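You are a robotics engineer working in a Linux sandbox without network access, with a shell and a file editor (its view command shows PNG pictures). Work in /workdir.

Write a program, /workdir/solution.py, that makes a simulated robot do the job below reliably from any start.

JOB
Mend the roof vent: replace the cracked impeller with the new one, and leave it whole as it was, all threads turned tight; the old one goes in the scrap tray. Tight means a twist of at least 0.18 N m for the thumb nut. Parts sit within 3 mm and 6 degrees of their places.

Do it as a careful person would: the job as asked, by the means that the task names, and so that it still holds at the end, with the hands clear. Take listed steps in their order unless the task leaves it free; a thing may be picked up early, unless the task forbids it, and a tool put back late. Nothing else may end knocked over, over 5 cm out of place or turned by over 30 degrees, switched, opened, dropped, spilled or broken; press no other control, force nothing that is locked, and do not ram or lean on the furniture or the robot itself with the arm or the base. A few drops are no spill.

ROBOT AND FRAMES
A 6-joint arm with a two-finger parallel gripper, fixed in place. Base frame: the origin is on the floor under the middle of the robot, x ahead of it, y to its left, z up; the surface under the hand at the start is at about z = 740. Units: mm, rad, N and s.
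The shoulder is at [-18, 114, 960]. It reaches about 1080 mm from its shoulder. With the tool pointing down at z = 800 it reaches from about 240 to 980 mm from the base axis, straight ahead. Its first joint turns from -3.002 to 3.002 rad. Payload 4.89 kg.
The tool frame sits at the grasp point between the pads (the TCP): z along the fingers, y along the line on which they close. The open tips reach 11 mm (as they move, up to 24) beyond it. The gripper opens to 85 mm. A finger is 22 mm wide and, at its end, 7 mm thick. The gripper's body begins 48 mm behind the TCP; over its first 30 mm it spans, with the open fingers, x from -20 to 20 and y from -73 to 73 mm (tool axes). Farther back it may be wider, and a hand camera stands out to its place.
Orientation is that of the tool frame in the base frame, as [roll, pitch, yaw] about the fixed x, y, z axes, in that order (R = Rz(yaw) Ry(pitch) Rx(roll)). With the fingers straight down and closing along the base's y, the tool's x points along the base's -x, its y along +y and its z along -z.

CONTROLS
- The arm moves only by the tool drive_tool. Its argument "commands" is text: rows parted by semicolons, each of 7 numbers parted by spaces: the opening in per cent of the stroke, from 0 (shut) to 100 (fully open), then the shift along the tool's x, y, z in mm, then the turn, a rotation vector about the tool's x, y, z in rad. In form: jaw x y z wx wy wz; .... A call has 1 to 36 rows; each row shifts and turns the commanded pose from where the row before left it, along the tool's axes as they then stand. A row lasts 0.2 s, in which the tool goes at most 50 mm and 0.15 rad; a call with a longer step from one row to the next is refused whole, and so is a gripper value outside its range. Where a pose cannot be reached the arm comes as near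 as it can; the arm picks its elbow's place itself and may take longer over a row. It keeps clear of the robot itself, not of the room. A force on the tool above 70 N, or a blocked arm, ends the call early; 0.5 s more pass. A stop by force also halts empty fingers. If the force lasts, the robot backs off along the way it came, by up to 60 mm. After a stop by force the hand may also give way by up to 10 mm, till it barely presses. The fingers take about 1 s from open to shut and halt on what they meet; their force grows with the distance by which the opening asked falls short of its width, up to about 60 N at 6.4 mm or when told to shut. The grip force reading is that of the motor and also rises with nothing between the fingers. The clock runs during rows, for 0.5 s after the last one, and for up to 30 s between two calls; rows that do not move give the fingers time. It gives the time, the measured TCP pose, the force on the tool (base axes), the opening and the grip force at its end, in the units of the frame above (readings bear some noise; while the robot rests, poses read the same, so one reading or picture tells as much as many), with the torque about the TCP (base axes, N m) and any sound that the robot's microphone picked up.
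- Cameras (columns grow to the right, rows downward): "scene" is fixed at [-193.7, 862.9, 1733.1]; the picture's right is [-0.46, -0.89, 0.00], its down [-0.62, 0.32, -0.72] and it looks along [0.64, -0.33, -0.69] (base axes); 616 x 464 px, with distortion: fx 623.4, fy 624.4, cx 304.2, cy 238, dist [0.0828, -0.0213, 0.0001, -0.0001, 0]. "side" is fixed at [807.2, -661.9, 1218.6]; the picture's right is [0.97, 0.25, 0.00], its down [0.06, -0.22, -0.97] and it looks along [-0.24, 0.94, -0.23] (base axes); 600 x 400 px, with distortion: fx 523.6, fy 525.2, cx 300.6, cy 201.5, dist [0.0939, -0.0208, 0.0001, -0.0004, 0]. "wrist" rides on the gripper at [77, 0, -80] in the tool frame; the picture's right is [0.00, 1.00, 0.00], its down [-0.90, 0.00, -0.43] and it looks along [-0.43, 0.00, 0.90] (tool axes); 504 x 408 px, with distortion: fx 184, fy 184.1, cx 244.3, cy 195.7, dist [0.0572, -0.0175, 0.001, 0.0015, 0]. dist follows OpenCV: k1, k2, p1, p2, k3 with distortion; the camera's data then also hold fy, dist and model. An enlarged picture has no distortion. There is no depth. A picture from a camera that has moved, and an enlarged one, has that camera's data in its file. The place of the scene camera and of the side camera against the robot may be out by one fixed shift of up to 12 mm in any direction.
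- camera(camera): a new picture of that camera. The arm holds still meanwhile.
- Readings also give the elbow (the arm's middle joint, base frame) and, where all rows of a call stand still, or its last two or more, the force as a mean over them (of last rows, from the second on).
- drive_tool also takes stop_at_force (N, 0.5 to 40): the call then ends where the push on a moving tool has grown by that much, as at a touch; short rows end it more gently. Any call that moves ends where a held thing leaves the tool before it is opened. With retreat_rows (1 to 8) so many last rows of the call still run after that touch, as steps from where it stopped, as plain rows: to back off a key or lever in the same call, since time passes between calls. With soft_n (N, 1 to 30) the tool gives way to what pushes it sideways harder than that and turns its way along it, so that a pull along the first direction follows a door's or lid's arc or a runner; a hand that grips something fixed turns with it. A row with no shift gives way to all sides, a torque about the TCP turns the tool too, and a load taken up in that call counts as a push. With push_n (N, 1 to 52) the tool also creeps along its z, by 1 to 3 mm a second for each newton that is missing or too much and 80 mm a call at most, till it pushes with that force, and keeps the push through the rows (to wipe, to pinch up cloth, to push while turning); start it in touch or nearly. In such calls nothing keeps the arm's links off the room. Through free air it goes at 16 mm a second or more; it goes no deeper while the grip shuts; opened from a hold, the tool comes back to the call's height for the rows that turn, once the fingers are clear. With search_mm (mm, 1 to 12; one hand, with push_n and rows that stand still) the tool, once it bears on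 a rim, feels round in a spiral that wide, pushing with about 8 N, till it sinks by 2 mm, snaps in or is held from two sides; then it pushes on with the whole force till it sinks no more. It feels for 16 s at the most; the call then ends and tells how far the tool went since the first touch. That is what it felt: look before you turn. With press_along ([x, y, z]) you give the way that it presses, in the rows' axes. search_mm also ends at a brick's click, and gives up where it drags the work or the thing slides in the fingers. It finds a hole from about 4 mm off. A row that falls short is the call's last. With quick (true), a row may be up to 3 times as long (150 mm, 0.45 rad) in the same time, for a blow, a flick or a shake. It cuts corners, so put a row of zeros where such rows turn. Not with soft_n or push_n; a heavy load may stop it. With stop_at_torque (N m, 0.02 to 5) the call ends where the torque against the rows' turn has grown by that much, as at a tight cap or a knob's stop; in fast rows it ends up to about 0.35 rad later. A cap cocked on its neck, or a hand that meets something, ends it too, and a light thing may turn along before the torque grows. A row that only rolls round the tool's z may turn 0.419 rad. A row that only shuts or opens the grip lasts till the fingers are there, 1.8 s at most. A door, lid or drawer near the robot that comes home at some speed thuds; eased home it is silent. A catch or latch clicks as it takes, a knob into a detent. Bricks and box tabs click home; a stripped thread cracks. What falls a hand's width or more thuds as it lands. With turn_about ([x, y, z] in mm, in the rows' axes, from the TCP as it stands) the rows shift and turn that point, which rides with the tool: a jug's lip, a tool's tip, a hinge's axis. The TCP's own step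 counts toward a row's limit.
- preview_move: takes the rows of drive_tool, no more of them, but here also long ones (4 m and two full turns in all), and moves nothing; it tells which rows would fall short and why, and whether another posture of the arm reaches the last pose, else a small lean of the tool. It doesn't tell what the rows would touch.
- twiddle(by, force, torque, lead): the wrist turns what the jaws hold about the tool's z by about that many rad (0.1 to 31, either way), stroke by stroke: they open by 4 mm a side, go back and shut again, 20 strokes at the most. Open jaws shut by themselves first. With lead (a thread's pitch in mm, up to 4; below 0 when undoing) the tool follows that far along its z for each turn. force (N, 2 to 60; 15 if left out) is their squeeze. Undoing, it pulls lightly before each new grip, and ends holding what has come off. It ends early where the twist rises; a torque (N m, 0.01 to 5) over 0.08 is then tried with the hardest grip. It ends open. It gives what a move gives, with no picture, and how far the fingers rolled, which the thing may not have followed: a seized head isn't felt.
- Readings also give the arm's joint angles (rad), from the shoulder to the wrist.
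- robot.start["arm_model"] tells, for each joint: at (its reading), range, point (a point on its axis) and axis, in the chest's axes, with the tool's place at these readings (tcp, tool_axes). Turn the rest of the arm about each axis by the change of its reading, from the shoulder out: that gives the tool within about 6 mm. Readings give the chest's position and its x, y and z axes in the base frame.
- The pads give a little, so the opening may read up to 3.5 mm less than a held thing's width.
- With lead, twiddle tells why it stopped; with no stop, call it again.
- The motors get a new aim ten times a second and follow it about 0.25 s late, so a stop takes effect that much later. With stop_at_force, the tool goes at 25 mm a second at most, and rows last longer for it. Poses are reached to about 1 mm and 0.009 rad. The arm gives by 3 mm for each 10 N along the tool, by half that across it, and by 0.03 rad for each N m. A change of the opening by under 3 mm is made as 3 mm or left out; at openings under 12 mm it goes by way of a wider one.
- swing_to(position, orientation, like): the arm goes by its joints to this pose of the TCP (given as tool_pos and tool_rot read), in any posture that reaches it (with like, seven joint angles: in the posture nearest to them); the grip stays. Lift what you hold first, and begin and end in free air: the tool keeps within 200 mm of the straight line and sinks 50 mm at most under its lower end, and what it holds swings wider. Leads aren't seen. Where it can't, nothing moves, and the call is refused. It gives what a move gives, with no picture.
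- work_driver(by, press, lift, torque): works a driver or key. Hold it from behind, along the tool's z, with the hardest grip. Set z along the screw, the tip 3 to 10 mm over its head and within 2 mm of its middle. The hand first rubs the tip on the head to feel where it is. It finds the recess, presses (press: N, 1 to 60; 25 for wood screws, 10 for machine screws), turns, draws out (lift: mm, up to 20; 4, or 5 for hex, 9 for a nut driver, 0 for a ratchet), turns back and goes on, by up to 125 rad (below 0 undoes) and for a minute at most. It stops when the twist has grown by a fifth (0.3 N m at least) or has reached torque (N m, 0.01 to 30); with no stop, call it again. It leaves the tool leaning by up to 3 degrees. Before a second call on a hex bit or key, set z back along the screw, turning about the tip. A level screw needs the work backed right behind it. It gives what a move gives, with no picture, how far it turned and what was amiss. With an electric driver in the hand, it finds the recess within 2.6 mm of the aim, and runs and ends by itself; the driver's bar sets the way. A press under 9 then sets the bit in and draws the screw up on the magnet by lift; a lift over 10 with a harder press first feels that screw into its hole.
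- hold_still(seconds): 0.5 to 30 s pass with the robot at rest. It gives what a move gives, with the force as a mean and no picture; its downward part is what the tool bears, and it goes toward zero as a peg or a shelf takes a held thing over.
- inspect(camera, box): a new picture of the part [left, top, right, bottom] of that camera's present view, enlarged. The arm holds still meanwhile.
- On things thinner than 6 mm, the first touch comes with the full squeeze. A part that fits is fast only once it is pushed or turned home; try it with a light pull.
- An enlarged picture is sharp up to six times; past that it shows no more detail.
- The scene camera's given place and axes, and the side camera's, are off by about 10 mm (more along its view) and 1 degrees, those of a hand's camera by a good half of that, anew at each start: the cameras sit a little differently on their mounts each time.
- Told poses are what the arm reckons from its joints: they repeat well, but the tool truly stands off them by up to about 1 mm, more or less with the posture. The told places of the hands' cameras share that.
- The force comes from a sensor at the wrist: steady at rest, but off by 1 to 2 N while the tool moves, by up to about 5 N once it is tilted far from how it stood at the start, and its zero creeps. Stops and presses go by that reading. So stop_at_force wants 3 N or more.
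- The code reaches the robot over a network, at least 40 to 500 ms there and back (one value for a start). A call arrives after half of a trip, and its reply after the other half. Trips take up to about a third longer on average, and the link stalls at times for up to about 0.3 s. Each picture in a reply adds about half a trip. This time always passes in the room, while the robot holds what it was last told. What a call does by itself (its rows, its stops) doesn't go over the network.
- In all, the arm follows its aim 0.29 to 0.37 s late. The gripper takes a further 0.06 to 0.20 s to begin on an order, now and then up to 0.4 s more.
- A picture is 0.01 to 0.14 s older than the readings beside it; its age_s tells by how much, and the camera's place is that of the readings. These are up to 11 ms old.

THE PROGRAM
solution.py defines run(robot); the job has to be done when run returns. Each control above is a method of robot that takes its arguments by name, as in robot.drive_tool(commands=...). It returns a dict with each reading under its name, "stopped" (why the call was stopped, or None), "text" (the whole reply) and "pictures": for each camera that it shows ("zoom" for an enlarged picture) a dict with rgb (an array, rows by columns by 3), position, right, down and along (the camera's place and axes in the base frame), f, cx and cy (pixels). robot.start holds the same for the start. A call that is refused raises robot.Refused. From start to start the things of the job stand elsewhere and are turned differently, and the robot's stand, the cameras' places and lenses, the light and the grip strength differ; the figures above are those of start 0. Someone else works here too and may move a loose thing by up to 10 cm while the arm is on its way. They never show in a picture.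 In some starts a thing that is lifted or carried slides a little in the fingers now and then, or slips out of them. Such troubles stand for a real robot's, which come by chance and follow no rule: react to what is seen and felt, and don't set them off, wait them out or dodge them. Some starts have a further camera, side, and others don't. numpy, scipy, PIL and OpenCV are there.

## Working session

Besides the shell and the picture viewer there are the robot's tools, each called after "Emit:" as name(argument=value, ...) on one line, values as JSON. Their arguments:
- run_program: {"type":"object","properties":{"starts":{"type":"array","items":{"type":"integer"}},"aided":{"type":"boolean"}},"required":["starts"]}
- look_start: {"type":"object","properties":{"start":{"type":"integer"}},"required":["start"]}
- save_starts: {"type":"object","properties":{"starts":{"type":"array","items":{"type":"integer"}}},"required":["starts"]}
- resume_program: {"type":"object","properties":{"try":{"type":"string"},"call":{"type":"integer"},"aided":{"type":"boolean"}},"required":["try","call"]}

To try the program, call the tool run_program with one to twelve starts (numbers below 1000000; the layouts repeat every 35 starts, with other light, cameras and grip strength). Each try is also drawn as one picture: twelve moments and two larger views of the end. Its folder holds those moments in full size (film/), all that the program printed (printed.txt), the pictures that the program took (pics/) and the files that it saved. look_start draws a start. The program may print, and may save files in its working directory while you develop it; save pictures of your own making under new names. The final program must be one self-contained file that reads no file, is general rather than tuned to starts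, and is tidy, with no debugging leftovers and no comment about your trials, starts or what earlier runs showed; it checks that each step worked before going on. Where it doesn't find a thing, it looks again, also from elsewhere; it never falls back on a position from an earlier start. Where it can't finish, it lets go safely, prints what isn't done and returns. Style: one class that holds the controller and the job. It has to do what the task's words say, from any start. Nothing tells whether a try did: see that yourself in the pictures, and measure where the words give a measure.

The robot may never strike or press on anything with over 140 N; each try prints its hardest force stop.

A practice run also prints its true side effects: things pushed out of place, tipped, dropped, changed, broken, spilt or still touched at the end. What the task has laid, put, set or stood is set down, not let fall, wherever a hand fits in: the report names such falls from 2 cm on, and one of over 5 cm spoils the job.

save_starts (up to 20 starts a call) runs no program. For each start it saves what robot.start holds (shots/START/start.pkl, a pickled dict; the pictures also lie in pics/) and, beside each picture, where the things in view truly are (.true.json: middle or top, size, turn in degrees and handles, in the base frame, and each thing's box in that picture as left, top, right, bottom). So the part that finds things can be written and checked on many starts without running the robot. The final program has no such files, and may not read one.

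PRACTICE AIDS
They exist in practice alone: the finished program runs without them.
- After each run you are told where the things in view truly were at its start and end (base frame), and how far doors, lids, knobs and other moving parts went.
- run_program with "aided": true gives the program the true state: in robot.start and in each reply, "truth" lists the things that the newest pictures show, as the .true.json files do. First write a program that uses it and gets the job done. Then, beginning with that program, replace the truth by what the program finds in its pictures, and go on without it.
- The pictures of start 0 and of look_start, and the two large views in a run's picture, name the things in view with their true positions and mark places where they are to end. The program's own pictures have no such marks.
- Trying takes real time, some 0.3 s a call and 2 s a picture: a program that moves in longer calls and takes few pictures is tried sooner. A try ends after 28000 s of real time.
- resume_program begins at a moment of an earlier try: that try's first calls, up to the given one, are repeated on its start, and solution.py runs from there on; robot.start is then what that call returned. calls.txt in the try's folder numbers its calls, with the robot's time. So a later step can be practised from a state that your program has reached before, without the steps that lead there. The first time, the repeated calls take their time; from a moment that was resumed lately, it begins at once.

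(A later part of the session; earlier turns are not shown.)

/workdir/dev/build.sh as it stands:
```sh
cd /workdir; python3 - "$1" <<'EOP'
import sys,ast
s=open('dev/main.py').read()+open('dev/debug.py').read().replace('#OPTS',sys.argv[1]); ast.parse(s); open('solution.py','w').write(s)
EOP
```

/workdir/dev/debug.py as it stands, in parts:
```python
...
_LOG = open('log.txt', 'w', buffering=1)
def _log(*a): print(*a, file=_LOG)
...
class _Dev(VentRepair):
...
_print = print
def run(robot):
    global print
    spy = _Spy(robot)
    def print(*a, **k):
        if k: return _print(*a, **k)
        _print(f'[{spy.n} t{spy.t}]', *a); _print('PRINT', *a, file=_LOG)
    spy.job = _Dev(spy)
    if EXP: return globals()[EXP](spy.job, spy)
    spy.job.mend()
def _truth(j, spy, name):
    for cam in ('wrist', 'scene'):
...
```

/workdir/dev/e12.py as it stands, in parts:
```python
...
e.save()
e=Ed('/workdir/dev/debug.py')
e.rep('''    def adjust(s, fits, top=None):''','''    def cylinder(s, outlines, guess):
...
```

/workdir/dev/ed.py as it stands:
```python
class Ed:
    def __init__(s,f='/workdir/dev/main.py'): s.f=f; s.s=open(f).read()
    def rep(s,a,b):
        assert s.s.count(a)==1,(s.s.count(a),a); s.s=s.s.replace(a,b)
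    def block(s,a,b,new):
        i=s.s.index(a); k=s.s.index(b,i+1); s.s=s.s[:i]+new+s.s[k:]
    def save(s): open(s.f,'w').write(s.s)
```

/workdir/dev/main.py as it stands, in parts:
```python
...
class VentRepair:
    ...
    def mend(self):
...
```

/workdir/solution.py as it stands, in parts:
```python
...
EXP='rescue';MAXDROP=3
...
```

Emit:
run_program(starts=[124,125,126,127,128,129,130,131], aided=true)

```text
start 124: the program crashed; ended at 76 s after 44 calls; force stops 0; side effects: none; picture: runs/026_start124/film.png
truly, at the start (base frame, mm): new impeller middle [431.0, 769.0, 759.0], turned -136.0 degrees; vent cowl middle [527.0, 576.0, 831.0], turned -45.0 degrees; cracked impeller middle [528.0, 575.0, 795.0], turned -45.0 degrees; scrap top [654.0, 435.0, 744.0], turned -45.0 degrees; red valve middle [781.0, 229.0, 779.0], turned -45.0 degrees; lock collar middle [721.0, 283.0, 748.0], turned -45.0 degrees
truly, at the end (base frame, mm): new impeller middle [431.0, 769.0, 759.0], turned -136.0 degrees; thumb nut middle [527.0, 576.0, 821.0], turned -45.0 degrees; vent cowl middle [440.0, 352.0, 782.0], turned -57.0 degrees; cracked impeller middle [528.0, 575.0, 795.0], turned -45.0 degrees; scrap top [654.0, 435.0, 744.0], turned -45.0 degrees; scrap tray middle [654.0, 435.0, 755.0], turned -45.0 degrees; leaflet middle [756.0, 678.0, 873.0], turned -52.0 degrees; lock collar middle [721.0, 283.0, 748.0], turned -45.0 degrees
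, line 1327, in _log
    def _log(*a): print(*a, file=_LOG)
                  ~~~~~^^^^^^^^^^^^^^^
  File "solution.py", line 1430, in quiet
    def quiet(*a, **k): _log('PRINT', *a); j.story.append('[' + ' '.join(map(str, a))[9:50] + ']' if 'Setback' in str(a[0]) else '')
                        ~~~~^^^^^^^^^^^^^
  File "solution.py", line 1327, in _log
    def _log(*a): print(*a, file=_LOG)
                  ~~~~~^^^^^^^^^^^^^^^
  File "solution.py", line 1430, in quiet
    def quiet(*a, **k): _log('PRINT', *a); j.story.append('[' + ' '.join(map(str, a))[9:50] + ']' if 'Setback' in str(a[0]) else '')
                        ~~~~^^^^^^^^^^^^^
  File "solution.py", line 1327, in _log
    def _log(*a): print(*a, file=_LOG)
                  ~~~~~^^^^^^^^^^^^^^^
  File "solution.py", line 1430, in quiet
    def quiet(*a, **k): _log('PRINT', *a); j.story.append('[' + ' '.join(map(str, a))[9:50] + ']' if 'Setback' in str(a[0]) else '')
                        ~~~~^^^^^^^^^^^^^
  File "solution.py", line 1327, in _log
    def _log(*a): print(*a, file=_LOG)
                  ~~~~~^^^^^^^^^^^^^^^
  File "solution.py", line 1430, in quiet
    def quiet(*a, **k): _log('PRINT', *a); j.story.append('[' + ' '.join(map(str, a))[9:50] + ']' if 'Setback' in str(a[0]) else '')
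                        ~~~~^^^^^^^^^^^^^
  File "solution.py", line 1327, in _log
    def _log(*a): print(*a, file=_LOG)
                  ~~~~~^^^^^^^^^^^^^^^
  File "solution.py", line 1430, in quiet
    def quiet(*a, **k): _log('PRINT', *a); j.story.append('[' + ' '.join(map(str, a))[9:50] + ']' if 'Setback' in str(a[0]) else '')
                        ~~~~^^^^^^^^^^^^^
  File "solution.py", line 1327, in _log
    def _log(*a): print(*a, file=_LOG)
                  ~~~~~^^^^^^^^^^^^^^^
  File "solution.py", line 1430, in quiet
    def quiet(*a, **k): _log('PRINT', *a); j.story.append('[' + ' '.join(map(str, a))[9:50] + ']' if 'Setback' in str(a[0]) else '')
                        ~~~~^^^^^^^^^^^^^
  File "solution.py", line 1327, in _log
    def _log(*a): print(*a, file=_LOG)
                  ~~~~~^^^^^^^^^^^^^^^
  File "solution.py", line 1430, in quiet
    def quiet(*a, **k): _log('PRINT', *a); j.story.append('[' + ' '.join(map(str, a))[9:50] + ']' if 'Setback' in str(a[0]) else '')
                        ~~~~^^^^^^^^^^^^^
  File "solution.py", line 1327, in _log
    def _log(*a): print(*a, file=_LOG)
                  ~~~~~^^^^^^^^^^^^^^^
RecursionError: maximum recursion depth exceeded

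start 125: the program crashed; ended at 75 s after 44 calls; force stops 0; side effects: none; picture: runs/026_start125/film.png
truly, at the start (base frame, mm): new impeller middle [436.0, 768.0, 759.0], turned -18.0 degrees; vent cowl middle [598.0, 647.0, 831.0], turned -45.0 degrees; cracked impeller middle [598.0, 646.0, 795.0], turned -45.0 degrees; scrap top [725.0, 506.0, 744.0], turned -45.0 degrees; lock collar middle [792.0, 354.0, 748.0], turned -45.0 degrees; red valve middle [851.0, 300.0, 779.0], turned -45.0 degrees; yellow valve middle [890.0, 338.0, 779.0], turned -45.0 degrees; scrap tray middle [725.0, 506.0, 755.0], turned -45.0 degrees; lock collar middle [839.0, 400.0, 748.0], turned -45.0 degrees
truly, at the end (base frame, mm): new impeller middle [436.0, 768.0, 759.0], turned -18.0 degrees; thumb nut middle [598.0, 647.0, 821.0], turned -45.0 degrees; vent cowl middle [454.0, 467.0, 782.0], turned -49.0 degrees; cracked impeller middle [598.0, 646.0, 795.0], turned -45.0 degrees; scrap top [725.0, 506.0, 744.0], turned -45.0 degrees; scrap tray middle [725.0, 506.0, 755.0], turned -45.0 degrees; lock collar middle [792.0, 354.0, 748.0], turned -45.0 degrees
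, line 1327, in _log
    def _log(*a): print(*a, file=_LOG)
                  ~~~~~^^^^^^^^^^^^^^^
  File "solution.py", line 1430, in quiet
    def quiet(*a, **k): _log('PRINT', *a); j.story.append('[' + ' '.join(map(str, a))[9:50] + ']' if 'Setback' in str(a[0]) else '')
                        ~~~~^^^^^^^^^^^^^
  File "solution.py", line 1327, in _log
    def _log(*a): print(*a, file=_LOG)
                  ~~~~~^^^^^^^^^^^^^^^
  File "solution.py", line 1430, in quiet
    def quiet(*a, **k): _log('PRINT', *a); j.story.append('[' + ' '.join(map(str, a))[9:50] + ']' if 'Setback' in str(a[0]) else '')
                        ~~~~^^^^^^^^^^^^^
  File "solution.py", line 1327, in _log
    def _log(*a): print(*a, file=_LOG)
                  ~~~~~^^^^^^^^^^^^^^^
  File "solution.py", line 1430, in quiet
    def quiet(*a, **k): _log('PRINT', *a); j.story.append('[' + ' '.join(map(str, a))[9:50] + ']' if 'Setback' in str(a[0]) else '')
                        ~~~~^^^^^^^^^^^^^
  File "solution.py", line 1327, in _log
    def _log(*a): print(*a, file=_LOG)
                  ~~~~~^^^^^^^^^^^^^^^
  File "solution.py", line 1430, in quiet
    def quiet(*a, **k): _log('PRINT', *a); j.story.append('[' + ' '.join(map(str, a))[9:50] + ']' if 'Setback' in str(a[0]) else '')
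                        ~~~~^^^^^^^^^^^^^
  File "solution.py", line 1327, in _log
    def _log(*a): print(*a, file=_LOG)
                  ~~~~~^^^^^^^^^^^^^^^
  File "solution.py", line 1430, in quiet
    def quiet(*a, **k): _log('PRINT', *a); j.story.append('[' + ' '.join(map(str, a))[9:50] + ']' if 'Setback' in str(a[0]) else '')
                        ~~~~^^^^^^^^^^^^^
  File "solution.py", line 1327, in _log
    def _log(*a): print(*a, file=_LOG)
                  ~~~~~^^^^^^^^^^^^^^^
  File "solution.py", line 1430, in quiet
    def quiet(*a, **k): _log('PRINT', *a); j.story.append('[' + ' '.join(map(str, a))[9:50] + ']' if 'Setback' in str(a[0]) else '')
                        ~~~~^^^^^^^^^^^^^
  File "solution.py", line 1327, in _log
    def _log(*a): print(*a, file=_LOG)
                  ~~~~~^^^^^^^^^^^^^^^
  File "solution.py", line 1430, in quiet
    def quiet(*a, **k): _log('PRINT', *a); j.story.append('[' + ' '.join(map(str, a))[9:50] + ']' if 'Setback' in str(a[0]) else '')
                        ~~~~^^^^^^^^^^^^^
  File "solution.py", line 1327, in _log
    def _log(*a): print(*a, file=_LOG)
                  ~~~~~^^^^^^^^^^^^^^^
RecursionError: maximum recursion depth exceeded

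start 126: the program crashed; ended at 75 s after 45 calls; force stops 0; side effects: none; picture: runs/026_start126/film.png
truly, at the start (base frame, mm): new impeller middle [544.0, 712.0, 759.0], turned -81.0 degrees; vent cowl middle [633.0, 541.0, 831.0], turned -45.0 degrees; cracked impeller middle [634.0, 540.0, 795.0], turned -45.0 degrees; scrap top [760.0, 400.0, 744.0], turned -45.0 degrees
truly, at the end (base frame, mm): new impeller middle [544.0, 712.0, 759.0], turned -81.0 degrees; thumb nut middle [633.0, 541.0, 821.0], turned -45.0 degrees; vent cowl middle [509.0, 399.0, 782.0], turned -12.0 degrees; cracked impeller middle [634.0, 540.0, 795.0], turned -45.0 degrees; scrap top [760.0, 400.0, 744.0], turned -45.0 degrees; scrap tray middle [760.0, 400.0, 755.0], turned -45.0 degrees; lock collar middle [827.0, 247.0, 748.0], turned -45.0 degrees
, line 1327, in _log
    def _log(*a): print(*a, file=_LOG)
                  ~~~~~^^^^^^^^^^^^^^^
  File "solution.py", line 1430, in quiet
    def quiet(*a, **k): _log('PRINT', *a); j.story.append('[' + ' '.join(map(str, a))[9:50] + ']' if 'Setback' in str(a[0]) else '')
                        ~~~~^^^^^^^^^^^^^
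  File "solution.py", line 1327, in _log
    def _log(*a): print(*a, file=_LOG)
                  ~~~~~^^^^^^^^^^^^^^^
  File "solution.py", line 1430, in quiet
    def quiet(*a, **k): _log('PRINT', *a); j.story.append('[' + ' '.join(map(str, a))[9:50] + ']' if 'Setback' in str(a[0]) else '')
                        ~~~~^^^^^^^^^^^^^
  File "solution.py", line 1327, in _log
    def _log(*a): print(*a, file=_LOG)
                  ~~~~~^^^^^^^^^^^^^^^
  File "solution.py", line 1430, in quiet
    def quiet(*a, **k): _log('PRINT', *a); j.story.append('[' + ' '.join(map(str, a))[9:50] + ']' if 'Setback' in str(a[0]) else '')
                        ~~~~^^^^^^^^^^^^^
  File "solution.py", line 1327, in _log
    def _log(*a): print(*a, file=_LOG)
                  ~~~~~^^^^^^^^^^^^^^^
  File "solution.py", line 1430, in quiet
    def quiet(*a, **k): _log('PRINT', *a); j.story.append('[' + ' '.join(map(str, a))[9:50] + ']' if 'Setback' in str(a[0]) else '')
                        ~~~~^^^^^^^^^^^^^
  File "solution.py", line 1327, in _log
    def _log(*a): print(*a, file=_LOG)
                  ~~~~~^^^^^^^^^^^^^^^
  File "solution.py", line 1430, in quiet
    def quiet(*a, **k): _log('PRINT', *a); j.story.append('[' + ' '.join(map(str, a))[9:50] + ']' if 'Setback' in str(a[0]) else '')
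                        ~~~~^^^^^^^^^^^^^
  File "solution.py", line 1327, in _log
    def _log(*a): print(*a, file=_LOG)
                  ~~~~~^^^^^^^^^^^^^^^
  File "solution.py", line 1430, in quiet
    def quiet(*a, **k): _log('PRINT', *a); j.story.append('[' + ' '.join(map(str, a))[9:50] + ']' if 'Setback' in str(a[0]) else '')
                        ~~~~^^^^^^^^^^^^^
  File "solution.py", line 1327, in _log
    def _log(*a): print(*a, file=_LOG)
                  ~~~~~^^^^^^^^^^^^^^^
  File "solution.py", line 1430, in quiet
    def quiet(*a, **k): _log('PRINT', *a); j.story.append('[' + ' '.join(map(str, a))[9:50] + ']' if 'Setback' in str(a[0]) else '')
                        ~~~~^^^^^^^^^^^^^
  File "solution.py", line 1327, in _log
    def _log(*a): print(*a, file=_LOG)
                  ~~~~~^^^^^^^^^^^^^^^
RecursionError: maximum recursion depth exceeded

start 127: the program crashed; ended at 91 s after 45 calls; force stops 0; side effects: none; picture: runs/026_start127/film.png
truly, at the start (base frame, mm): new impeller middle [385.0, 648.0, 759.0], turned 76.0 degrees; vent cowl middle [598.0, 576.0, 831.0], turned -45.0 degrees; cracked impeller middle [598.0, 575.0, 795.0], turned -45.0 degrees; scrap top [725.0, 435.0, 744.0], turned -45.0 degrees
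truly, at the end (base frame, mm): new impeller middle [385.0, 648.0, 759.0], turned 76.0 degrees; thumb nut middle [598.0, 576.0, 821.0], turned -45.0 degrees; vent cowl middle [488.0, 364.0, 782.0], turned -58.0 degrees; cracked impeller middle [598.0, 575.0, 795.0], turned -45.0 degrees; scrap top [725.0, 435.0, 744.0], turned -45.0 degrees; scrap tray middle [725.0, 435.0, 755.0], turned -45.0 degrees; lock collar middle [792.0, 283.0, 748.0], turned -45.0 degrees
, line 1327, in _log
    def _log(*a): print(*a, file=_LOG)
                  ~~~~~^^^^^^^^^^^^^^^
  File "solution.py", line 1430, in quiet
    def quiet(*a, **k): _log('PRINT', *a); j.story.append('[' + ' '.join(map(str, a))[9:50] + ']' if 'Setback' in str(a[0]) else '')
                        ~~~~^^^^^^^^^^^^^
  File "solution.py", line 1327, in _log
    def _log(*a): print(*a, file=_LOG)
                  ~~~~~^^^^^^^^^^^^^^^
  File "solution.py", line 1430, in quiet
    def quiet(*a, **k): _log('PRINT', *a); j.story.append('[' + ' '.join(map(str, a))[9:50] + ']' if 'Setback' in str(a[0]) else '')
                        ~~~~^^^^^^^^^^^^^
  File "solution.py", line 1327, in _log
    def _log(*a): print(*a, file=_LOG)
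                  ~~~~~^^^^^^^^^^^^^^^
  File "solution.py", line 1430, in quiet
    def quiet(*a, **k): _log('PRINT', *a); j.story.append('[' + ' '.join(map(str, a))[9:50] + ']' if 'Setback' in str(a[0]) else '')
                        ~~~~^^^^^^^^^^^^^
  File "solution.py", line 1327, in _log
    def _log(*a): print(*a, file=_LOG)
                  ~~~~~^^^^^^^^^^^^^^^
  File "solution.py", line 1430, in quiet
    def quiet(*a, **k): _log('PRINT', *a); j.story.append('[' + ' '.join(map(str, a))[9:50] + ']' if 'Setback' in str(a[0]) else '')
                        ~~~~^^^^^^^^^^^^^
  File "solution.py", line 1327, in _log
    def _log(*a): print(*a, file=_LOG)
                  ~~~~~^^^^^^^^^^^^^^^
  File "solution.py", line 1430, in quiet
    def quiet(*a, **k): _log('PRINT', *a); j.story.append('[' + ' '.join(map(str, a))[9:50] + ']' if 'Setback' in str(a[0]) else '')
                        ~~~~^^^^^^^^^^^^^
  File "solution.py", line 1327, in _log
    def _log(*a): print(*a, file=_LOG)
                  ~~~~~^^^^^^^^^^^^^^^
  File "solution.py", line 1430, in quiet
    def quiet(*a, **k): _log('PRINT', *a); j.story.append('[' + ' '.join(map(str, a))[9:50] + ']' if 'Setback' in str(a[0]) else '')
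                        ~~~~^^^^^^^^^^^^^
  File "solution.py", line 1327, in _log
    def _log(*a): print(*a, file=_LOG)
                  ~~~~~^^^^^^^^^^^^^^^
  File "solution.py", line 1430, in quiet
    def quiet(*a, **k): _log('PRINT', *a); j.story.append('[' + ' '.join(map(str, a))[9:50] + ']' if 'Setback' in str(a[0]) else '')
                        ~~~~^^^^^^^^^^^^^
  File "solution.py", line 1327, in _log
    def _log(*a): print(*a, file=_LOG)
                  ~~~~~^^^^^^^^^^^^^^^
RecursionError: maximum recursion depth exceeded

start 128: the program crashed; ended at 91 s after 46 calls; force stops 0; side effects: none; picture: runs/026_start128/film.png
truly, at the start (base frame, mm): new impeller middle [432.0, 525.0, 759.0], turned 85.0 degrees; vent cowl middle [598.0, 647.0, 831.0], turned -45.0 degrees; cracked impeller middle [598.0, 646.0, 795.0], turned -45.0 degrees; scrap top [725.0, 506.0, 744.0], turned -45.0 degrees
truly, at the end (base frame, mm): new impeller middle [432.0, 525.0, 759.0], turned 85.0 degrees; thumb nut middle [598.0, 647.0, 821.0], turned -45.0 degrees; vent cowl middle [547.0, 379.0, 782.0], turned -60.0 degrees; cracked impeller middle [598.0, 646.0, 795.0], turned -45.0 degrees; scrap top [725.0, 506.0, 744.0], turned -45.0 degrees; scrap tray middle [725.0, 506.0, 755.0], turned -45.0 degrees; lock collar middle [792.0, 354.0, 748.0], turned -45.0 degrees; leaflet middle [813.0, 790.0, 873.0], turned -39.0 degrees
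, line 1327, in _log
    def _log(*a): print(*a, file=_LOG)
                  ~~~~~^^^^^^^^^^^^^^^
  File "solution.py", line 1430, in quiet
    def quiet(*a, **k): _log('PRINT', *a); j.story.append('[' + ' '.join(map(str, a))[9:50] + ']' if 'Setback' in str(a[0]) else '')
                        ~~~~^^^^^^^^^^^^^
  File "solution.py", line 1327, in _log
    def _log(*a): print(*a, file=_LOG)
                  ~~~~~^^^^^^^^^^^^^^^
  File "solution.py", line 1430, in quiet
    def quiet(*a, **k): _log('PRINT', *a); j.story.append('[' + ' '.join(map(str, a))[9:50] + ']' if 'Setback' in str(a[0]) else '')
                        ~~~~^^^^^^^^^^^^^
  File "solution.py", line 1327, in _log
    def _log(*a): print(*a, file=_LOG)
                  ~~~~~^^^^^^^^^^^^^^^
  File "solution.py", line 1430, in quiet
    def quiet(*a, **k): _log('PRINT', *a); j.story.append('[' + ' '.join(map(str, a))[9:50] + ']' if 'Setback' in str(a[0]) else '')
                        ~~~~^^^^^^^^^^^^^
  File "solution.py", line 1327, in _log
    def _log(*a): print(*a, file=_LOG)
                  ~~~~~^^^^^^^^^^^^^^^
  File "solution.py", line 1430, in quiet
    def quiet(*a, **k): _log('PRINT', *a); j.story.append('[' + ' '.join(map(str, a))[9:50] + ']' if 'Setback' in str(a[0]) else '')
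                        ~~~~^^^^^^^^^^^^^
  File "solution.py", line 1327, in _log
    def _log(*a): print(*a, file=_LOG)
                  ~~~~~^^^^^^^^^^^^^^^
  File "solution.py", line 1430, in quiet
    def quiet(*a, **k): _log('PRINT', *a); j.story.append('[' + ' '.join(map(str, a))[9:50] + ']' if 'Setback' in str(a[0]) else '')
                        ~~~~^^^^^^^^^^^^^
  File "solution.py", line 1327, in _log
    def _log(*a): print(*a, file=_LOG)
                  ~~~~~^^^^^^^^^^^^^^^
  File "solution.py", line 1430, in quiet
    def quiet(*a, **k): _log('PRINT', *a); j.story.append('[' + ' '.join(map(str, a))[9:50] + ']' if 'Setback' in str(a[0]) else '')
                        ~~~~^^^^^^^^^^^^^
  File "solution.py", line 1327, in _log
    def _log(*a): print(*a, file=_LOG)
                  ~~~~~^^^^^^^^^^^^^^^
  File "solution.py", line 1430, in quiet
    def quiet(*a, **k): _log('PRINT', *a); j.story.append('[' + ' '.join(map(str, a))[9:50] + ']' if 'Setback' in str(a[0]) else '')
                        ~~~~^^^^^^^^^^^^^
  File "solution.py", line 1327, in _log
    def _log(*a): print(*a, file=_LOG)
                  ~~~~~^^^^^^^^^^^^^^^
RecursionError: maximum recursion depth exceeded

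start 129: the program crashed; ended at 94 s after 44 calls; force stops 0; side effects: none; picture: runs/026_start129/film.png
truly, at the start (base frame, mm): new impeller middle [571.0, 699.0, 759.0], turned 153.0 degrees; vent cowl middle [704.0, 541.0, 831.0], turned -45.0 degrees; cracked impeller middle [705.0, 540.0, 795.0], turned -45.0 degrees; scrap top [831.0, 400.0, 744.0], turned -45.0 degrees
truly, at the end (base frame, mm): new impeller middle [571.0, 699.0, 759.0], turned 153.0 degrees; thumb nut middle [704.0, 541.0, 821.0], turned -45.0 degrees; vent cowl middle [531.0, 390.0, 782.0], turned -49.0 degrees; cracked impeller middle [705.0, 540.0, 795.0], turned -45.0 degrees; scrap top [831.0, 400.0, 744.0], turned -45.0 degrees; scrap tray middle [831.0, 400.0, 755.0], turned -45.0 degrees
, line 1327, in _log
    def _log(*a): print(*a, file=_LOG)
                  ~~~~~^^^^^^^^^^^^^^^
  File "solution.py", line 1430, in quiet
    def quiet(*a, **k): _log('PRINT', *a); j.story.append('[' + ' '.join(map(str, a))[9:50] + ']' if 'Setback' in str(a[0]) else '')
                        ~~~~^^^^^^^^^^^^^
  File "solution.py", line 1327, in _log
    def _log(*a): print(*a, file=_LOG)
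                  ~~~~~^^^^^^^^^^^^^^^
  File "solution.py", line 1430, in quiet
    def quiet(*a, **k): _log('PRINT', *a); j.story.append('[' + ' '.join(map(str, a))[9:50] + ']' if 'Setback' in str(a[0]) else '')
                        ~~~~^^^^^^^^^^^^^
  File "solution.py", line 1327, in _log
    def _log(*a): print(*a, file=_LOG)
                  ~~~~~^^^^^^^^^^^^^^^
  File "solution.py", line 1430, in quiet
    def quiet(*a, **k): _log('PRINT', *a); j.story.append('[' + ' '.join(map(str, a))[9:50] + ']' if 'Setback' in str(a[0]) else '')
                        ~~~~^^^^^^^^^^^^^
  File "solution.py", line 1327, in _log
    def _log(*a): print(*a, file=_LOG)
                  ~~~~~^^^^^^^^^^^^^^^
  File "solution.py", line 1430, in quiet
    def quiet(*a, **k): _log('PRINT', *a); j.story.append('[' + ' '.join(map(str, a))[9:50] + ']' if 'Setback' in str(a[0]) else '')
                        ~~~~^^^^^^^^^^^^^
  File "solution.py", line 1327, in _log
    def _log(*a): print(*a, file=_LOG)
                  ~~~~~^^^^^^^^^^^^^^^
  File "solution.py", line 1430, in quiet
    def quiet(*a, **k): _log('PRINT', *a); j.story.append('[' + ' '.join(map(str, a))[9:50] + ']' if 'Setback' in str(a[0]) else '')
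                        ~~~~^^^^^^^^^^^^^
  File "solution.py", line 1327, in _log
    def _log(*a): print(*a, file=_LOG)
                  ~~~~~^^^^^^^^^^^^^^^
  File "solution.py", line 1430, in quiet
    def quiet(*a, **k): _log('PRINT', *a); j.story.append('[' + ' '.join(map(str, a))[9:50] + ']' if 'Setback' in str(a[0]) else '')
                        ~~~~^^^^^^^^^^^^^
  File "solution.py", line 1327, in _log
    def _log(*a): print(*a, file=_LOG)
                  ~~~~~^^^^^^^^^^^^^^^
  File "solution.py", line 1430, in quiet
    def quiet(*a, **k): _log('PRINT', *a); j.story.append('[' + ' '.join(map(str, a))[9:50] + ']' if 'Setback' in str(a[0]) else '')
                        ~~~~^^^^^^^^^^^^^
  File "solution.py", line 1327, in _log
    def _log(*a): print(*a, file=_LOG)
                  ~~~~~^^^^^^^^^^^^^^^
RecursionError: maximum recursion depth exceeded

start 130: the program crashed; ended at 80 s after 44 calls; force stops 0; side effects: none; picture: runs/026_start130/film.png
truly, at the start (base frame, mm): new impeller middle [469.0, 824.0, 759.0], turned -63.0 degrees; vent cowl middle [598.0, 647.0, 831.0], turned -45.0 degrees; cracked impeller middle [598.0, 646.0, 795.0], turned -45.0 degrees; scrap top [725.0, 506.0, 744.0], turned -45.0 degrees
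truly, at the end (base frame, mm): new impeller middle [469.0, 824.0, 759.0], turned -63.0 degrees; thumb nut middle [598.0, 647.0, 821.0], turned -45.0 degrees; vent cowl middle [454.0, 467.0, 782.0], turned -45.0 degrees; cracked impeller middle [598.0, 646.0, 795.0], turned -45.0 degrees; scrap top [725.0, 506.0, 744.0], turned -45.0 degrees; scrap tray middle [725.0, 506.0, 755.0], turned -45.0 degrees; lock collar middle [792.0, 354.0, 748.0], turned -45.0 degrees; leaflet middle [791.0, 819.0, 873.0], turned -29.0 degrees
, line 1327, in _log
    def _log(*a): print(*a, file=_LOG)
                  ~~~~~^^^^^^^^^^^^^^^
  File "solution.py", line 1430, in quiet
    def quiet(*a, **k): _log('PRINT', *a); j.story.append('[' + ' '.join(map(str, a))[9:50] + ']' if 'Setback' in str(a[0]) else '')
                        ~~~~^^^^^^^^^^^^^
  File "solution.py", line 1327, in _log
    def _log(*a): print(*a, file=_LOG)
                  ~~~~~^^^^^^^^^^^^^^^
  File "solution.py", line 1430, in quiet
    def quiet(*a, **k): _log('PRINT', *a); j.story.append('[' + ' '.join(map(str, a))[9:50] + ']' if 'Setback' in str(a[0]) else '')
                        ~~~~^^^^^^^^^^^^^
  File "solution.py", line 1327, in _log
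    def _log(*a): print(*a, file=_LOG)
                  ~~~~~^^^^^^^^^^^^^^^
  File "solution.py", line 1430, in quiet
    def quiet(*a, **k): _log('PRINT', *a); j.story.append('[' + ' '.join(map(str, a))[9:50] + ']' if 'Setback' in str(a[0]) else '')
                        ~~~~^^^^^^^^^^^^^
  File "solution.py", line 1327, in _log
    def _log(*a): print(*a, file=_LOG)
                  ~~~~~^^^^^^^^^^^^^^^
  File "solution.py", line 1430, in quiet
    def quiet(*a, **k): _log('PRINT', *a); j.story.append('[' + ' '.join(map(str, a))[9:50] + ']' if 'Setback' in str(a[0]) else '')
                        ~~~~^^^^^^^^^^^^^
  File "solution.py", line 1327, in _log
    def _log(*a): print(*a, file=_LOG)
                  ~~~~~^^^^^^^^^^^^^^^
  File "solution.py", line 1430, in quiet
    def quiet(*a, **k): _log('PRINT', *a); j.story.append('[' + ' '.join(map(str, a))[9:50] + ']' if 'Setback' in str(a[0]) else '')
                        ~~~~^^^^^^^^^^^^^
  File "solution.py", line 1327, in _log
    def _log(*a): print(*a, file=_LOG)
                  ~~~~~^^^^^^^^^^^^^^^
  File "solution.py", line 1430, in quiet
    def quiet(*a, **k): _log('PRINT', *a); j.story.append('[' + ' '.join(map(str, a))[9:50] + ']' if 'Setback' in str(a[0]) else '')
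                        ~~~~^^^^^^^^^^^^^
  File "solution.py", line 1327, in _log
    def _log(*a): print(*a, file=_LOG)
                  ~~~~~^^^^^^^^^^^^^^^
  File "solution.py", line 1430, in quiet
    def quiet(*a, **k): _log('PRINT', *a); j.story.append('[' + ' '.join(map(str, a))[9:50] + ']' if 'Setback' in str(a[0]) else '')
                        ~~~~^^^^^^^^^^^^^
  File "solution.py", line 1327, in _log
    def _log(*a): print(*a, file=_LOG)
                  ~~~~~^^^^^^^^^^^^^^^
RecursionError: maximum recursion depth exceeded

start 131: the program crashed; ended at 85 s after 45 calls; force stops 0; side effects: none; picture: runs/026_start131/film.png
truly, at the start (base frame, mm): new impeller middle [526.0, 637.0, 759.0], turned 75.0 degrees; vent cowl middle [668.0, 506.0, 831.0], turned -45.0 degrees; cracked impeller middle [669.0, 505.0, 795.0], turned -45.0 degrees; scrap top [795.0, 364.0, 744.0], turned -45.0 degrees
truly, at the end (base frame, mm): new impeller middle [526.0, 637.0, 759.0], turned 75.0 degrees; thumb nut middle [668.0, 506.0, 821.0], turned -45.0 degrees; vent cowl middle [520.0, 333.0, 782.0], turned -56.0 degrees; cracked impeller middle [669.0, 505.0, 795.0], turned -45.0 degrees; scrap top [795.0, 364.0, 744.0], turned -45.0 degrees; scrap tray middle [795.0, 364.0, 755.0], turned -45.0 degrees; leaflet middle [813.0, 719.0, 873.0], turned -30.0 degrees
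, line 1327, in _log
    def _log(*a): print(*a, file=_LOG)
                  ~~~~~^^^^^^^^^^^^^^^
  File "solution.py", line 1430, in quiet
    def quiet(*a, **k): _log('PRINT', *a); j.story.append('[' + ' '.join(map(str, a))[9:50] + ']' if 'Setback' in str(a[0]) else '')
                        ~~~~^^^^^^^^^^^^^
  File "solution.py", line 1327, in _log
    def _log(*a): print(*a, file=_LOG)
                  ~~~~~^^^^^^^^^^^^^^^
  File "solution.py", line 1430, in quiet
    def quiet(*a, **k): _log('PRINT', *a); j.story.append('[' + ' '.join(map(str, a))[9:50] + ']' if 'Setback' in str(a[0]) else '')
                        ~~~~^^^^^^^^^^^^^
  File "solution.py", line 1327, in _log
    def _log(*a): print(*a, file=_LOG)
                  ~~~~~^^^^^^^^^^^^^^^
  File "solution.py", line 1430, in quiet
    def quiet(*a, **k): _log('PRINT', *a); j.story.append('[' + ' '.join(map(str, a))[9:50] + ']' if 'Setback' in str(a[0]) else '')
                        ~~~~^^^^^^^^^^^^^
  File "solution.py", line 1327, in _log
    def _log(*a): print(*a, file=_LOG)
                  ~~~~~^^^^^^^^^^^^^^^
  File "solution.py", line 1430, in quiet
    def quiet(*a, **k): _log('PRINT', *a); j.story.append('[' + ' '.join(map(str, a))[9:50] + ']' if 'Setback' in str(a[0]) else '')
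                        ~~~~^^^^^^^^^^^^^
  File "solution.py", line 1327, in _log
    def _log(*a): print(*a, file=_LOG)
                  ~~~~~^^^^^^^^^^^^^^^
  File "solution.py", line 1430, in quiet
    def quiet(*a, **k): _log('PRINT', *a); j.story.append('[' + ' '.join(map(str, a))[9:50] + ']' if 'Setback' in str(a[0]) else '')
                        ~~~~^^^^^^^^^^^^^
  File "solution.py", line 1327, in _log
    def _log(*a): print(*a, file=_LOG)
                  ~~~~~^^^^^^^^^^^^^^^
  File "solution.py", line 1430, in quiet
    def quiet(*a, **k): _log('PRINT', *a); j.story.append('[' + ' '.join(map(str, a))[9:50] + ']' if 'Setback' in str(a[0]) else '')
                        ~~~~^^^^^^^^^^^^^
  File "solution.py", line 1327, in _log
    def _log(*a): print(*a, file=_LOG)
                  ~~~~~^^^^^^^^^^^^^^^
  File "solution.py", line 1430, in quiet
    def quiet(*a, **k): _log('PRINT', *a); j.story.append('[' + ' '.join(map(str, a))[9:50] + ']' if 'Setback' in str(a[0]) else '')
                        ~~~~^^^^^^^^^^^^^
  File "solution.py", line 1327, in _log
    def _log(*a): print(*a, file=_LOG)
                  ~~~~~^^^^^^^^^^^^^^^
RecursionError: maximum recursion depth exceeded
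```

```bash
cd /workdir/dev; python3 - <<'EOF'
from ed import Ed
e=Ed('/workdir/dev/debug.py')
e.rep("def _log(*a): print(*a, file=_LOG)","def _log(*a): _LOG.write(' '.join(map(str, a)) + '\\n')")
e.rep('''    if EXP: return globals()[EXP](spy.job, spy)
    spy.job.mend()
''','''    try: globals()[EXP](spy.job, spy) if EXP else spy.job.mend()
    except Exception as e: _log(_tb.format_exc()); _print('CRASH', repr(e)[:150], [f.name for f in _tb.extract_tb(e.__traceback__)][-3:])
''')
e.save()
EOF
sh build.sh "EXP='rescue';MAXDROP=3"
```

```text
(no output)
```

Emit:
run_program(starts=[124,125,126,127], aided=true)

```text
start 124: the program ran to its end; ended at 996 s after 692 calls; force stops 0; side effects: rv nut on the floor; picture: runs/027_start124/film.png
truly, at the start (base frame, mm): new impeller middle [431.0, 769.0, 759.0], turned -136.0 degrees; vent cowl middle [527.0, 576.0, 831.0], turned -45.0 degrees; cracked impeller middle [528.0, 575.0, 795.0], turned -45.0 degrees; scrap top [654.0, 435.0, 744.0], turned -45.0 degrees; red valve middle [781.0, 229.0, 779.0], turned -45.0 degrees; lock collar middle [721.0, 283.0, 748.0], turned -45.0 degrees
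truly, at the end (base frame, mm): new impeller middle [431.0, 769.0, 759.0], turned -136.0 degrees; vent cowl middle [279.0, 557.0, 782.0], turned -30.0 degrees; cracked impeller middle [528.0, 575.0, 795.0], turned -45.0 degrees; scrap top [654.0, 435.0, 744.0], turned -45.0 degrees; scrap tray middle [654.0, 435.0, 755.0], turned -45.0 degrees; leaflet middle [756.0, 678.0, 873.0], turned -52.0 degrees; lock collar middle [721.0, 283.0, 748.0], turned -45.0 degrees
[129 t225.2] DROP thumb nut out 2 -> r 648 z -732 tilt 0
[690 t989.6]     False [the thumb nut is nowhere to be seen][the thumb nut is nowhere to be seen][the thumb nut is nowhere to be seen][the thumb nut is nowhere to be seen][the thumb nut is nowhere to be seen][the thumb nut  None

start 125: the program ran to its end; ended at 585 s after 283 calls; force stops 0; side effects: none; picture: runs/027_start125/film.png
truly, at the start (base frame, mm): new impeller middle [436.0, 768.0, 759.0], turned -18.0 degrees; vent cowl middle [598.0, 647.0, 831.0], turned -45.0 degrees; cracked impeller middle [598.0, 646.0, 795.0], turned -45.0 degrees; scrap top [725.0, 506.0, 744.0], turned -45.0 degrees; lock collar middle [792.0, 354.0, 748.0], turned -45.0 degrees; red valve middle [851.0, 300.0, 779.0], turned -45.0 degrees; yellow valve middle [890.0, 338.0, 779.0], turned -45.0 degrees; scrap tray middle [725.0, 506.0, 755.0], turned -45.0 degrees; lock collar middle [839.0, 400.0, 748.0], turned -45.0 degrees
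truly, at the end (base frame, mm): new impeller middle [436.0, 768.0, 759.0], turned -18.0 degrees; thumb nut middle [565.0, 640.0, 763.0], turned -141.0 degrees; vent cowl middle [461.0, 460.0, 782.0], turned -50.0 degrees; cracked impeller middle [598.0, 646.0, 795.0], turned -44.0 degrees; scrap top [725.0, 506.0, 744.0], turned -45.0 degrees; scrap tray middle [725.0, 506.0, 755.0], turned -45.0 degrees; lock collar middle [792.0, 354.0, 748.0], turned -45.0 degrees
[128 t218.1] DROP thumb nut out 1 -> r 33 z 23 tilt 180
[281 t580.4]     False E[the fingers met something on their way to]E[the fingers met something on their way to]E[the fingers met something on their way to]E[the fingers met something on their way to]E[the fingers met someth 180

start 126: the program ran to its end; ended at 561 s after 275 calls; force stops 0; side effects: none; picture: runs/027_start126/film.png
truly, at the start (base frame, mm): new impeller middle [544.0, 712.0, 759.0], turned -81.0 degrees; vent cowl middle [633.0, 541.0, 831.0], turned -45.0 degrees; cracked impeller middle [634.0, 540.0, 795.0], turned -45.0 degrees; scrap top [760.0, 400.0, 744.0], turned -45.0 degrees
truly, at the end (base frame, mm): new impeller middle [544.0, 712.0, 759.0], turned -81.0 degrees; thumb nut middle [617.0, 503.0, 790.0], turned -14.0 degrees; vent cowl middle [506.0, 349.0, 782.0], turned -54.0 degrees; cracked impeller middle [634.0, 541.0, 795.0], turned -9.0 degrees; scrap top [760.0, 400.0, 744.0], turned -45.0 degrees; scrap tray middle [760.0, 400.0, 755.0], turned -45.0 degrees
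[122 t209.6] DROP thumb nut out 1 -> r 41 z 50 tilt 79
[273 t557.1]     False E[the fingers met something on their way to]E[the fingers met something on their way to]E[the fingers met something on their way to]E[the fingers met something on their way to]E[the fingers met someth 79

start 127: the program ran to its end; ended at 1007 s after 648 calls; force stops 0; side effects: rv nut on the floor; picture: runs/027_start127/film.png
truly, at the start (base frame, mm): new impeller middle [385.0, 648.0, 759.0], turned 76.0 degrees; vent cowl middle [598.0, 576.0, 831.0], turned -45.0 degrees; cracked impeller middle [598.0, 575.0, 795.0], turned -45.0 degrees; scrap top [725.0, 435.0, 744.0], turned -45.0 degrees
truly, at the end (base frame, mm): new impeller middle [385.0, 648.0, 759.0], turned 76.0 degrees; vent cowl middle [490.0, 364.0, 782.0], turned -55.0 degrees; cracked impeller middle [598.0, 575.0, 795.0], turned -45.0 degrees; scrap top [725.0, 435.0, 744.0], turned -45.0 degrees; scrap tray middle [725.0, 435.0, 755.0], turned -45.0 degrees; lock collar middle [792.0, 283.0, 748.0], turned -45.0 degrees
[124 t245.5] DROP thumb nut in 2 -> r 1102 z -726 tilt 90
[646 t998.1]     False [the thumb nut is nowhere to be seen][the thumb nut is nowhere to be seen][the thumb nut is nowhere to be seen][the thumb nut is nowhere to be seen][the thumb nut is nowhere to be seen][the thumb nut  None
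```

```bash
cd /workdir/runs; grep -A14 "CYL#" 027_start126/log.txt | head -24 | cut -c1-220; echo; for f in 0{1,2}*/log.txt; do grep -H -B1 "PRINT.*slipped" $f | grep -v PRINT | grep -v "^--" | grep -v injected| cut -c1-200 | sed 's/log.txt-//' | awk '{print $1,$2,$3,$4,$5,$6}' | while read l; do d=$(dirname $f); v=$(grep ADJUST $f | tail -1 | cut -c10-36); p=$(grep "PRINT.*slipped" $f | head -1 | sed 's/.*Setback: the//' | cut -c1-12); echo $l $v $p; done; done
```

```text
  CYL#18 134 views 4 mid [-16.   -38.43  49.28] tilt 82 misfit 0.41 TRUE [-15.24 -38.22  49.8 ] tilt 79
135 t233.1 scout/trace_nut/jaws [628.2, 512.5, 870.2] [3.14, 0.0, -0.586] F [0.2, 0.1, 0.3] Tz 0.0 w 25.1
136 t239.6 descend/travel/move [616.1, 498.3, 870.6] [2.995, 0.0, 2.974] F [0.7, 0.9, 0.0] Tz 0.02 w 25.1
137 t240.7 trace_nut/descend/feel [616.2, 498.5, 862.2] [2.995, 0.0, 2.974] F [-0.2, 0.6, 0.6] Tz 0.01 w 25.1
  TAKE thumb nut EDGE [616.24 502.78 789.48] tilt 8.5 yaw 170.4
138 t241.9 take/grasp/move [615.1, 491.8, 861.5] [2.995, 0.0, 2.974] F [0.3, 0.8, 0.8] Tz 0.02 w 25.1
139 t245.8 take/grasp/feel [615.9, 497.9, 822.2] [2.995, 0.0, 2.974] F [-0.5, -0.2, 0.8] Tz 0.0 w 25.1 stopped in row 16: the force on the tool changed by as much as was asked; t
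PRINT Setback: the fingers met something on their way to the thumb nut
140 t247.3 let_go/rise/move [615.6, 497.5, 862.0] [2.995, 0.0, 2.974] F [0.1, -0.1, -0.3] Tz 0.01 w 25.1
141 t248.6 bring/find/jaws [615.6, 497.5, 862.0] [2.995, 0.0, 2.974] F [0.2, -0.6, 0.3] Tz 0.0 w 44.0
142 t251.2 scout/travel/move [565.4, 470.5, 939.8] [3.14, -0.004, -2.592] F [-0.1, 0.0, -0.2] Tz -0.01 w 44.0
  MATCH#19 143 thumb nut wrist held=False guess [616.24 502.78 789.48] -> None cpu 0.3 TRUE [617.0, 503.0] 809.0 tilt 79 yaw -14.0
  MATCH#20 143 thumb nut wrist held=False guess [616.24 502.78 789.48] -> None cpu 0.3 TRUE [617.0, 503.0] 809.0 tilt 79 yaw -14.0
144 t256.7 trace_nut/travel/move [628.1, 511.0, 870.1] [-3.14, 0.0, 1.698] F [-0.6, 0.3, 0.1] Tz 0.01 w 44.0
146 t261.6 trace_nut/travel/move [628.0, 510.8, 870.1] [-3.14, 0.0, -2.583] F [-0.3, 0.2, 0.4] Tz 0.01 w 44.0
--
  CYL#21 149 views 4 mid [-15.69 -38.23  49.45] tilt 81 misfit 0.41 TRUE [-15.24 -38.22  49.8 ] tilt 79
150 t268.2 scout/trace_nut/jaws [628.1, 510.7, 870.1] [3.14, 0.0, -0.588] F [-0.1, 0.0, 0.2] Tz 0.01 w 25.1
151 t274.6 descend/travel/move [615.4, 498.7, 870.8] [2.978, 0.002, 2.962] F [-0.2, 0.9, 0.4] Tz 0.0 w 25.1
152 t275.7 trace_nut/descend/feel [615.6, 498.6, 862.5] [2.978, 0.002, 2.962] F [0.2, 0.9, 0.9] Tz 0.03 w 25.1
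PRINT Taking the thumb nut again
  TAKE thumb nut EDGE [616.55 502.99 789.65] tilt 9.4 yaw 169.8
153 t277.0 take/grasp/move [614.8, 492.0, 861.2] [2.978, 0.002, 2.962] F [-0.1, 0.4, 0.9] Tz 0.01 w 25.1
154 t280.6 take/grasp/feel [615.3, 497.6, 822.4] [2.979, 0.002, 2.962] F [-0.1, 0.4, 1.2] Tz 0.02 w 25.1 stopped in row 15: the force on the tool changed by as much as was asked; t

015_start4/181 t334.6 take/rise/move [518.8, 646.8, 866.3] [703.6 611.08 873.1 ] [ 4. thumb nut s
015_start4/194 t353.8 take/rise/move [518.6, 649.0, 865.0] [703.6 611.08 873.1 ] [ 4. thumb nut s
020_start12/41 t78.5 park/set_down/feel [543.6, 381.7, 848.8] [667.89 577.42 872.9 ] [ 2. cowl slippe
020_start12/169 t296.4 take/rise/move [498.2, 657.0, 886.0] [667.89 577.42 872.9 ] [ 2. cowl slippe
020_start4/34 t65.5 take/rise/move [703.4, 611.4, 927.4] [703.67 611.15 873. ] [ 4. cowl slippe
020_start4/132 t241.3 park/travel/move [550.3, 578.3, 866.0] [703.67 611.15 873. ] [ 4. cowl slippe
021_start14/39 t75.6 park/travel/move [556.3, 488.7, 928.2] [633.75 611.5 873.1 ] [-1. cowl slippe
021_start14/57 t104.3 park/travel/move [388.1, 567.7, 873.9] [633.75 611.5 873.1 ] [-1. cowl slippe
021_start14/145 t269.7 park/travel/move [609.2, 579.5, 866.3] [633.75 611.5 873.1 ] [-1. cowl slippe
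021_start15/41 t78.8 park/travel/move [613.5, 581.2, 928.9] [666.66 648.07 873.4 ] [ 1. cowl slippe
021_start15/154 t289.8 park/travel/move [618.0, 580.7, 866.5] [666.66 648.07 873.4 ] [ 1. cowl slippe
021_start16/39 t75.9 park/travel/move [497.7, 432.0, 874.8] [597.56 647.5 872.9 ] [-0. cowl slippe
021_start16/143 t270.2 take/rise/move [597.4, 646.9, 885.7] [597.56 647.5 872.9 ] [-0. cowl slippe
021_start16/160 t294.7 scrap/travel/move [661.3, 575.6, 885.6] [597.56 647.5 872.9 ] [-0. cowl slippe
021_start17/41 t73.0 park/set_down/move [395.8, 384.1, 874.7] [527.15 576.75 873.3 ] [ 3. cowl slippe
021_start17/130 t233.9 park/travel/move [418.4, 667.3, 866.9] [527.15 576.75 873.3 ] [ 3. cowl slippe
021_start17/151 t267.6 take/rise/move [527.0, 576.8, 884.4] [527.15 576.75 873.3 ] [ 3. cowl slippe
021_start17/210 t369.6 lower_onto_vent/travel/move [527.8, 577.1, 867.0] [527.15 576.75 873.3 ] [ 3. cowl slippe
021_start18/39 t82.4 park/travel/move [473.4, 450.9, 875.4] [596.49 647.11 872.8 ] [-1. cowl slippe
021_start18/127 t265.6 park/travel/move [475.0, 698.7, 866.5] [596.49 647.11 872.8 ] [-1. cowl slippe
021_start19/34 t70.7 take/rise/move [527.0, 577.0, 928.4] [526.57 576.68 872.6 ] [ 2. cowl slippe
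021_start19/140 t278.7 park/travel/move [378.0, 661.8, 810.2] [526.57 576.68 872.6 ] [ 2. cowl slippe
021_start19/184 t354.4 lower_onto_vent/travel/move [509.5, 609.3, 886.3] [526.57 576.68 872.6 ] [ 2. cowl slippe
021_start19/201 t383.9 fit_impeller/lower_onto_vent/move [527.5, 576.1, 873.9] [526.57 576.68 872.6 ] [ 2. cowl slippe
021_start19/218 t415.5 lower_onto_vent/travel/move [522.7, 579.5, 867.4] [526.57 576.68 872.6 ] [ 2. cowl slippe
021_start20/126 t263.7 park/travel/move [504.3, 602.4, 866.7] [596.42 647.81 872.5 ] [ 0. thumb nut s
021_start20/158 t316.9 take/rise/move [596.6, 647.0, 884.9] [596.42 647.81 872.5 ] [ 0. thumb nut s
021_start20/173 t343.4 take/rise/move [596.4, 647.0, 886.0] [596.42 647.81 872.5 ] [ 0. thumb nut s
021_start20/190 t373.9 scrap/travel/move [724.5, 503.4, 869.3] [596.42 647.81 872.5 ] [ 0. thumb nut s
021_start20/211 t411.6 lower_onto_vent/travel/move [597.1, 648.6, 888.3] [596.42 647.81 872.5 ] [ 0. thumb nut s
021_start21/39 t79.7 park/travel/move [515.4, 386.3, 928.7] [633.5 541.77 873.7 ] [-1. cowl slippe
021_start22/41 t76.0 park/travel/move [445.4, 404.4, 889.7] [597.33 575.91 873.3 ] [ 2. cowl slippe
021_start22/173 t315.2 lower_onto_vent/travel/move [597.0, 576.2, 889.1] [597.33 575.91 873.3 ] [ 2. cowl slippe
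021_start22/191 t344.2 lower_onto_vent/travel/move [598.2, 575.9, 887.8] [597.33 575.91 873.3 ] [ 2. cowl slippe
021_start23/42 t85.1 park/travel/move [563.0, 379.6, 929.0] [597.93 646.58 872.8 ] [-3. cowl slippe
021_start23/136 t268.0 park/travel/move [554.7, 671.2, 866.7] [597.93 646.58 872.8 ] [-3. cowl slippe
022_start15/198 t369.6 lower_onto_vent/travel/move [667.2, 639.1, 862.3] [666.8 648.16 873.3 ] [ 1. thumb nut s
023_start32/279 t573.4 lower_onto_vent/travel/move [552.5, 403.7, 929.6] [667.55 577.19 871.8 ] [ 2 cowl slippe
023_start37/127 t252.9 park/set_down/feel [542.5, 544.6, 788.3] [702.35 612.61 871.6 ] [3.2 thumb nut s
023_start37/241 t460.7 lower_onto_vent/travel/move [641.1, 608.3, 862.1] [702.35 612.61 871.6 ] [3.2 thumb nut s
024_start101/140 t259.2 stats/rise/move [606.3, 498.2, 863.0] [562. 611.2 872.6] [-1.17 PRINT the th
024_start104/144 t303.2 stats/rise/move [504.0, 595.0, 865.0] [597.4 576.16 872.9 ] [-0. PRINT the th
026_start126/36 t62.1 carry_over/travel/move [491.7, 358.1, 929.8] [632.3 541.23 873.1 ] [ 2 cowl slippe
026_start127/36 t75.2 park/set_down/feel [485.0, 369.1, 849.1] [596.13 576.44 873. ] [1.5 cowl slippe
```

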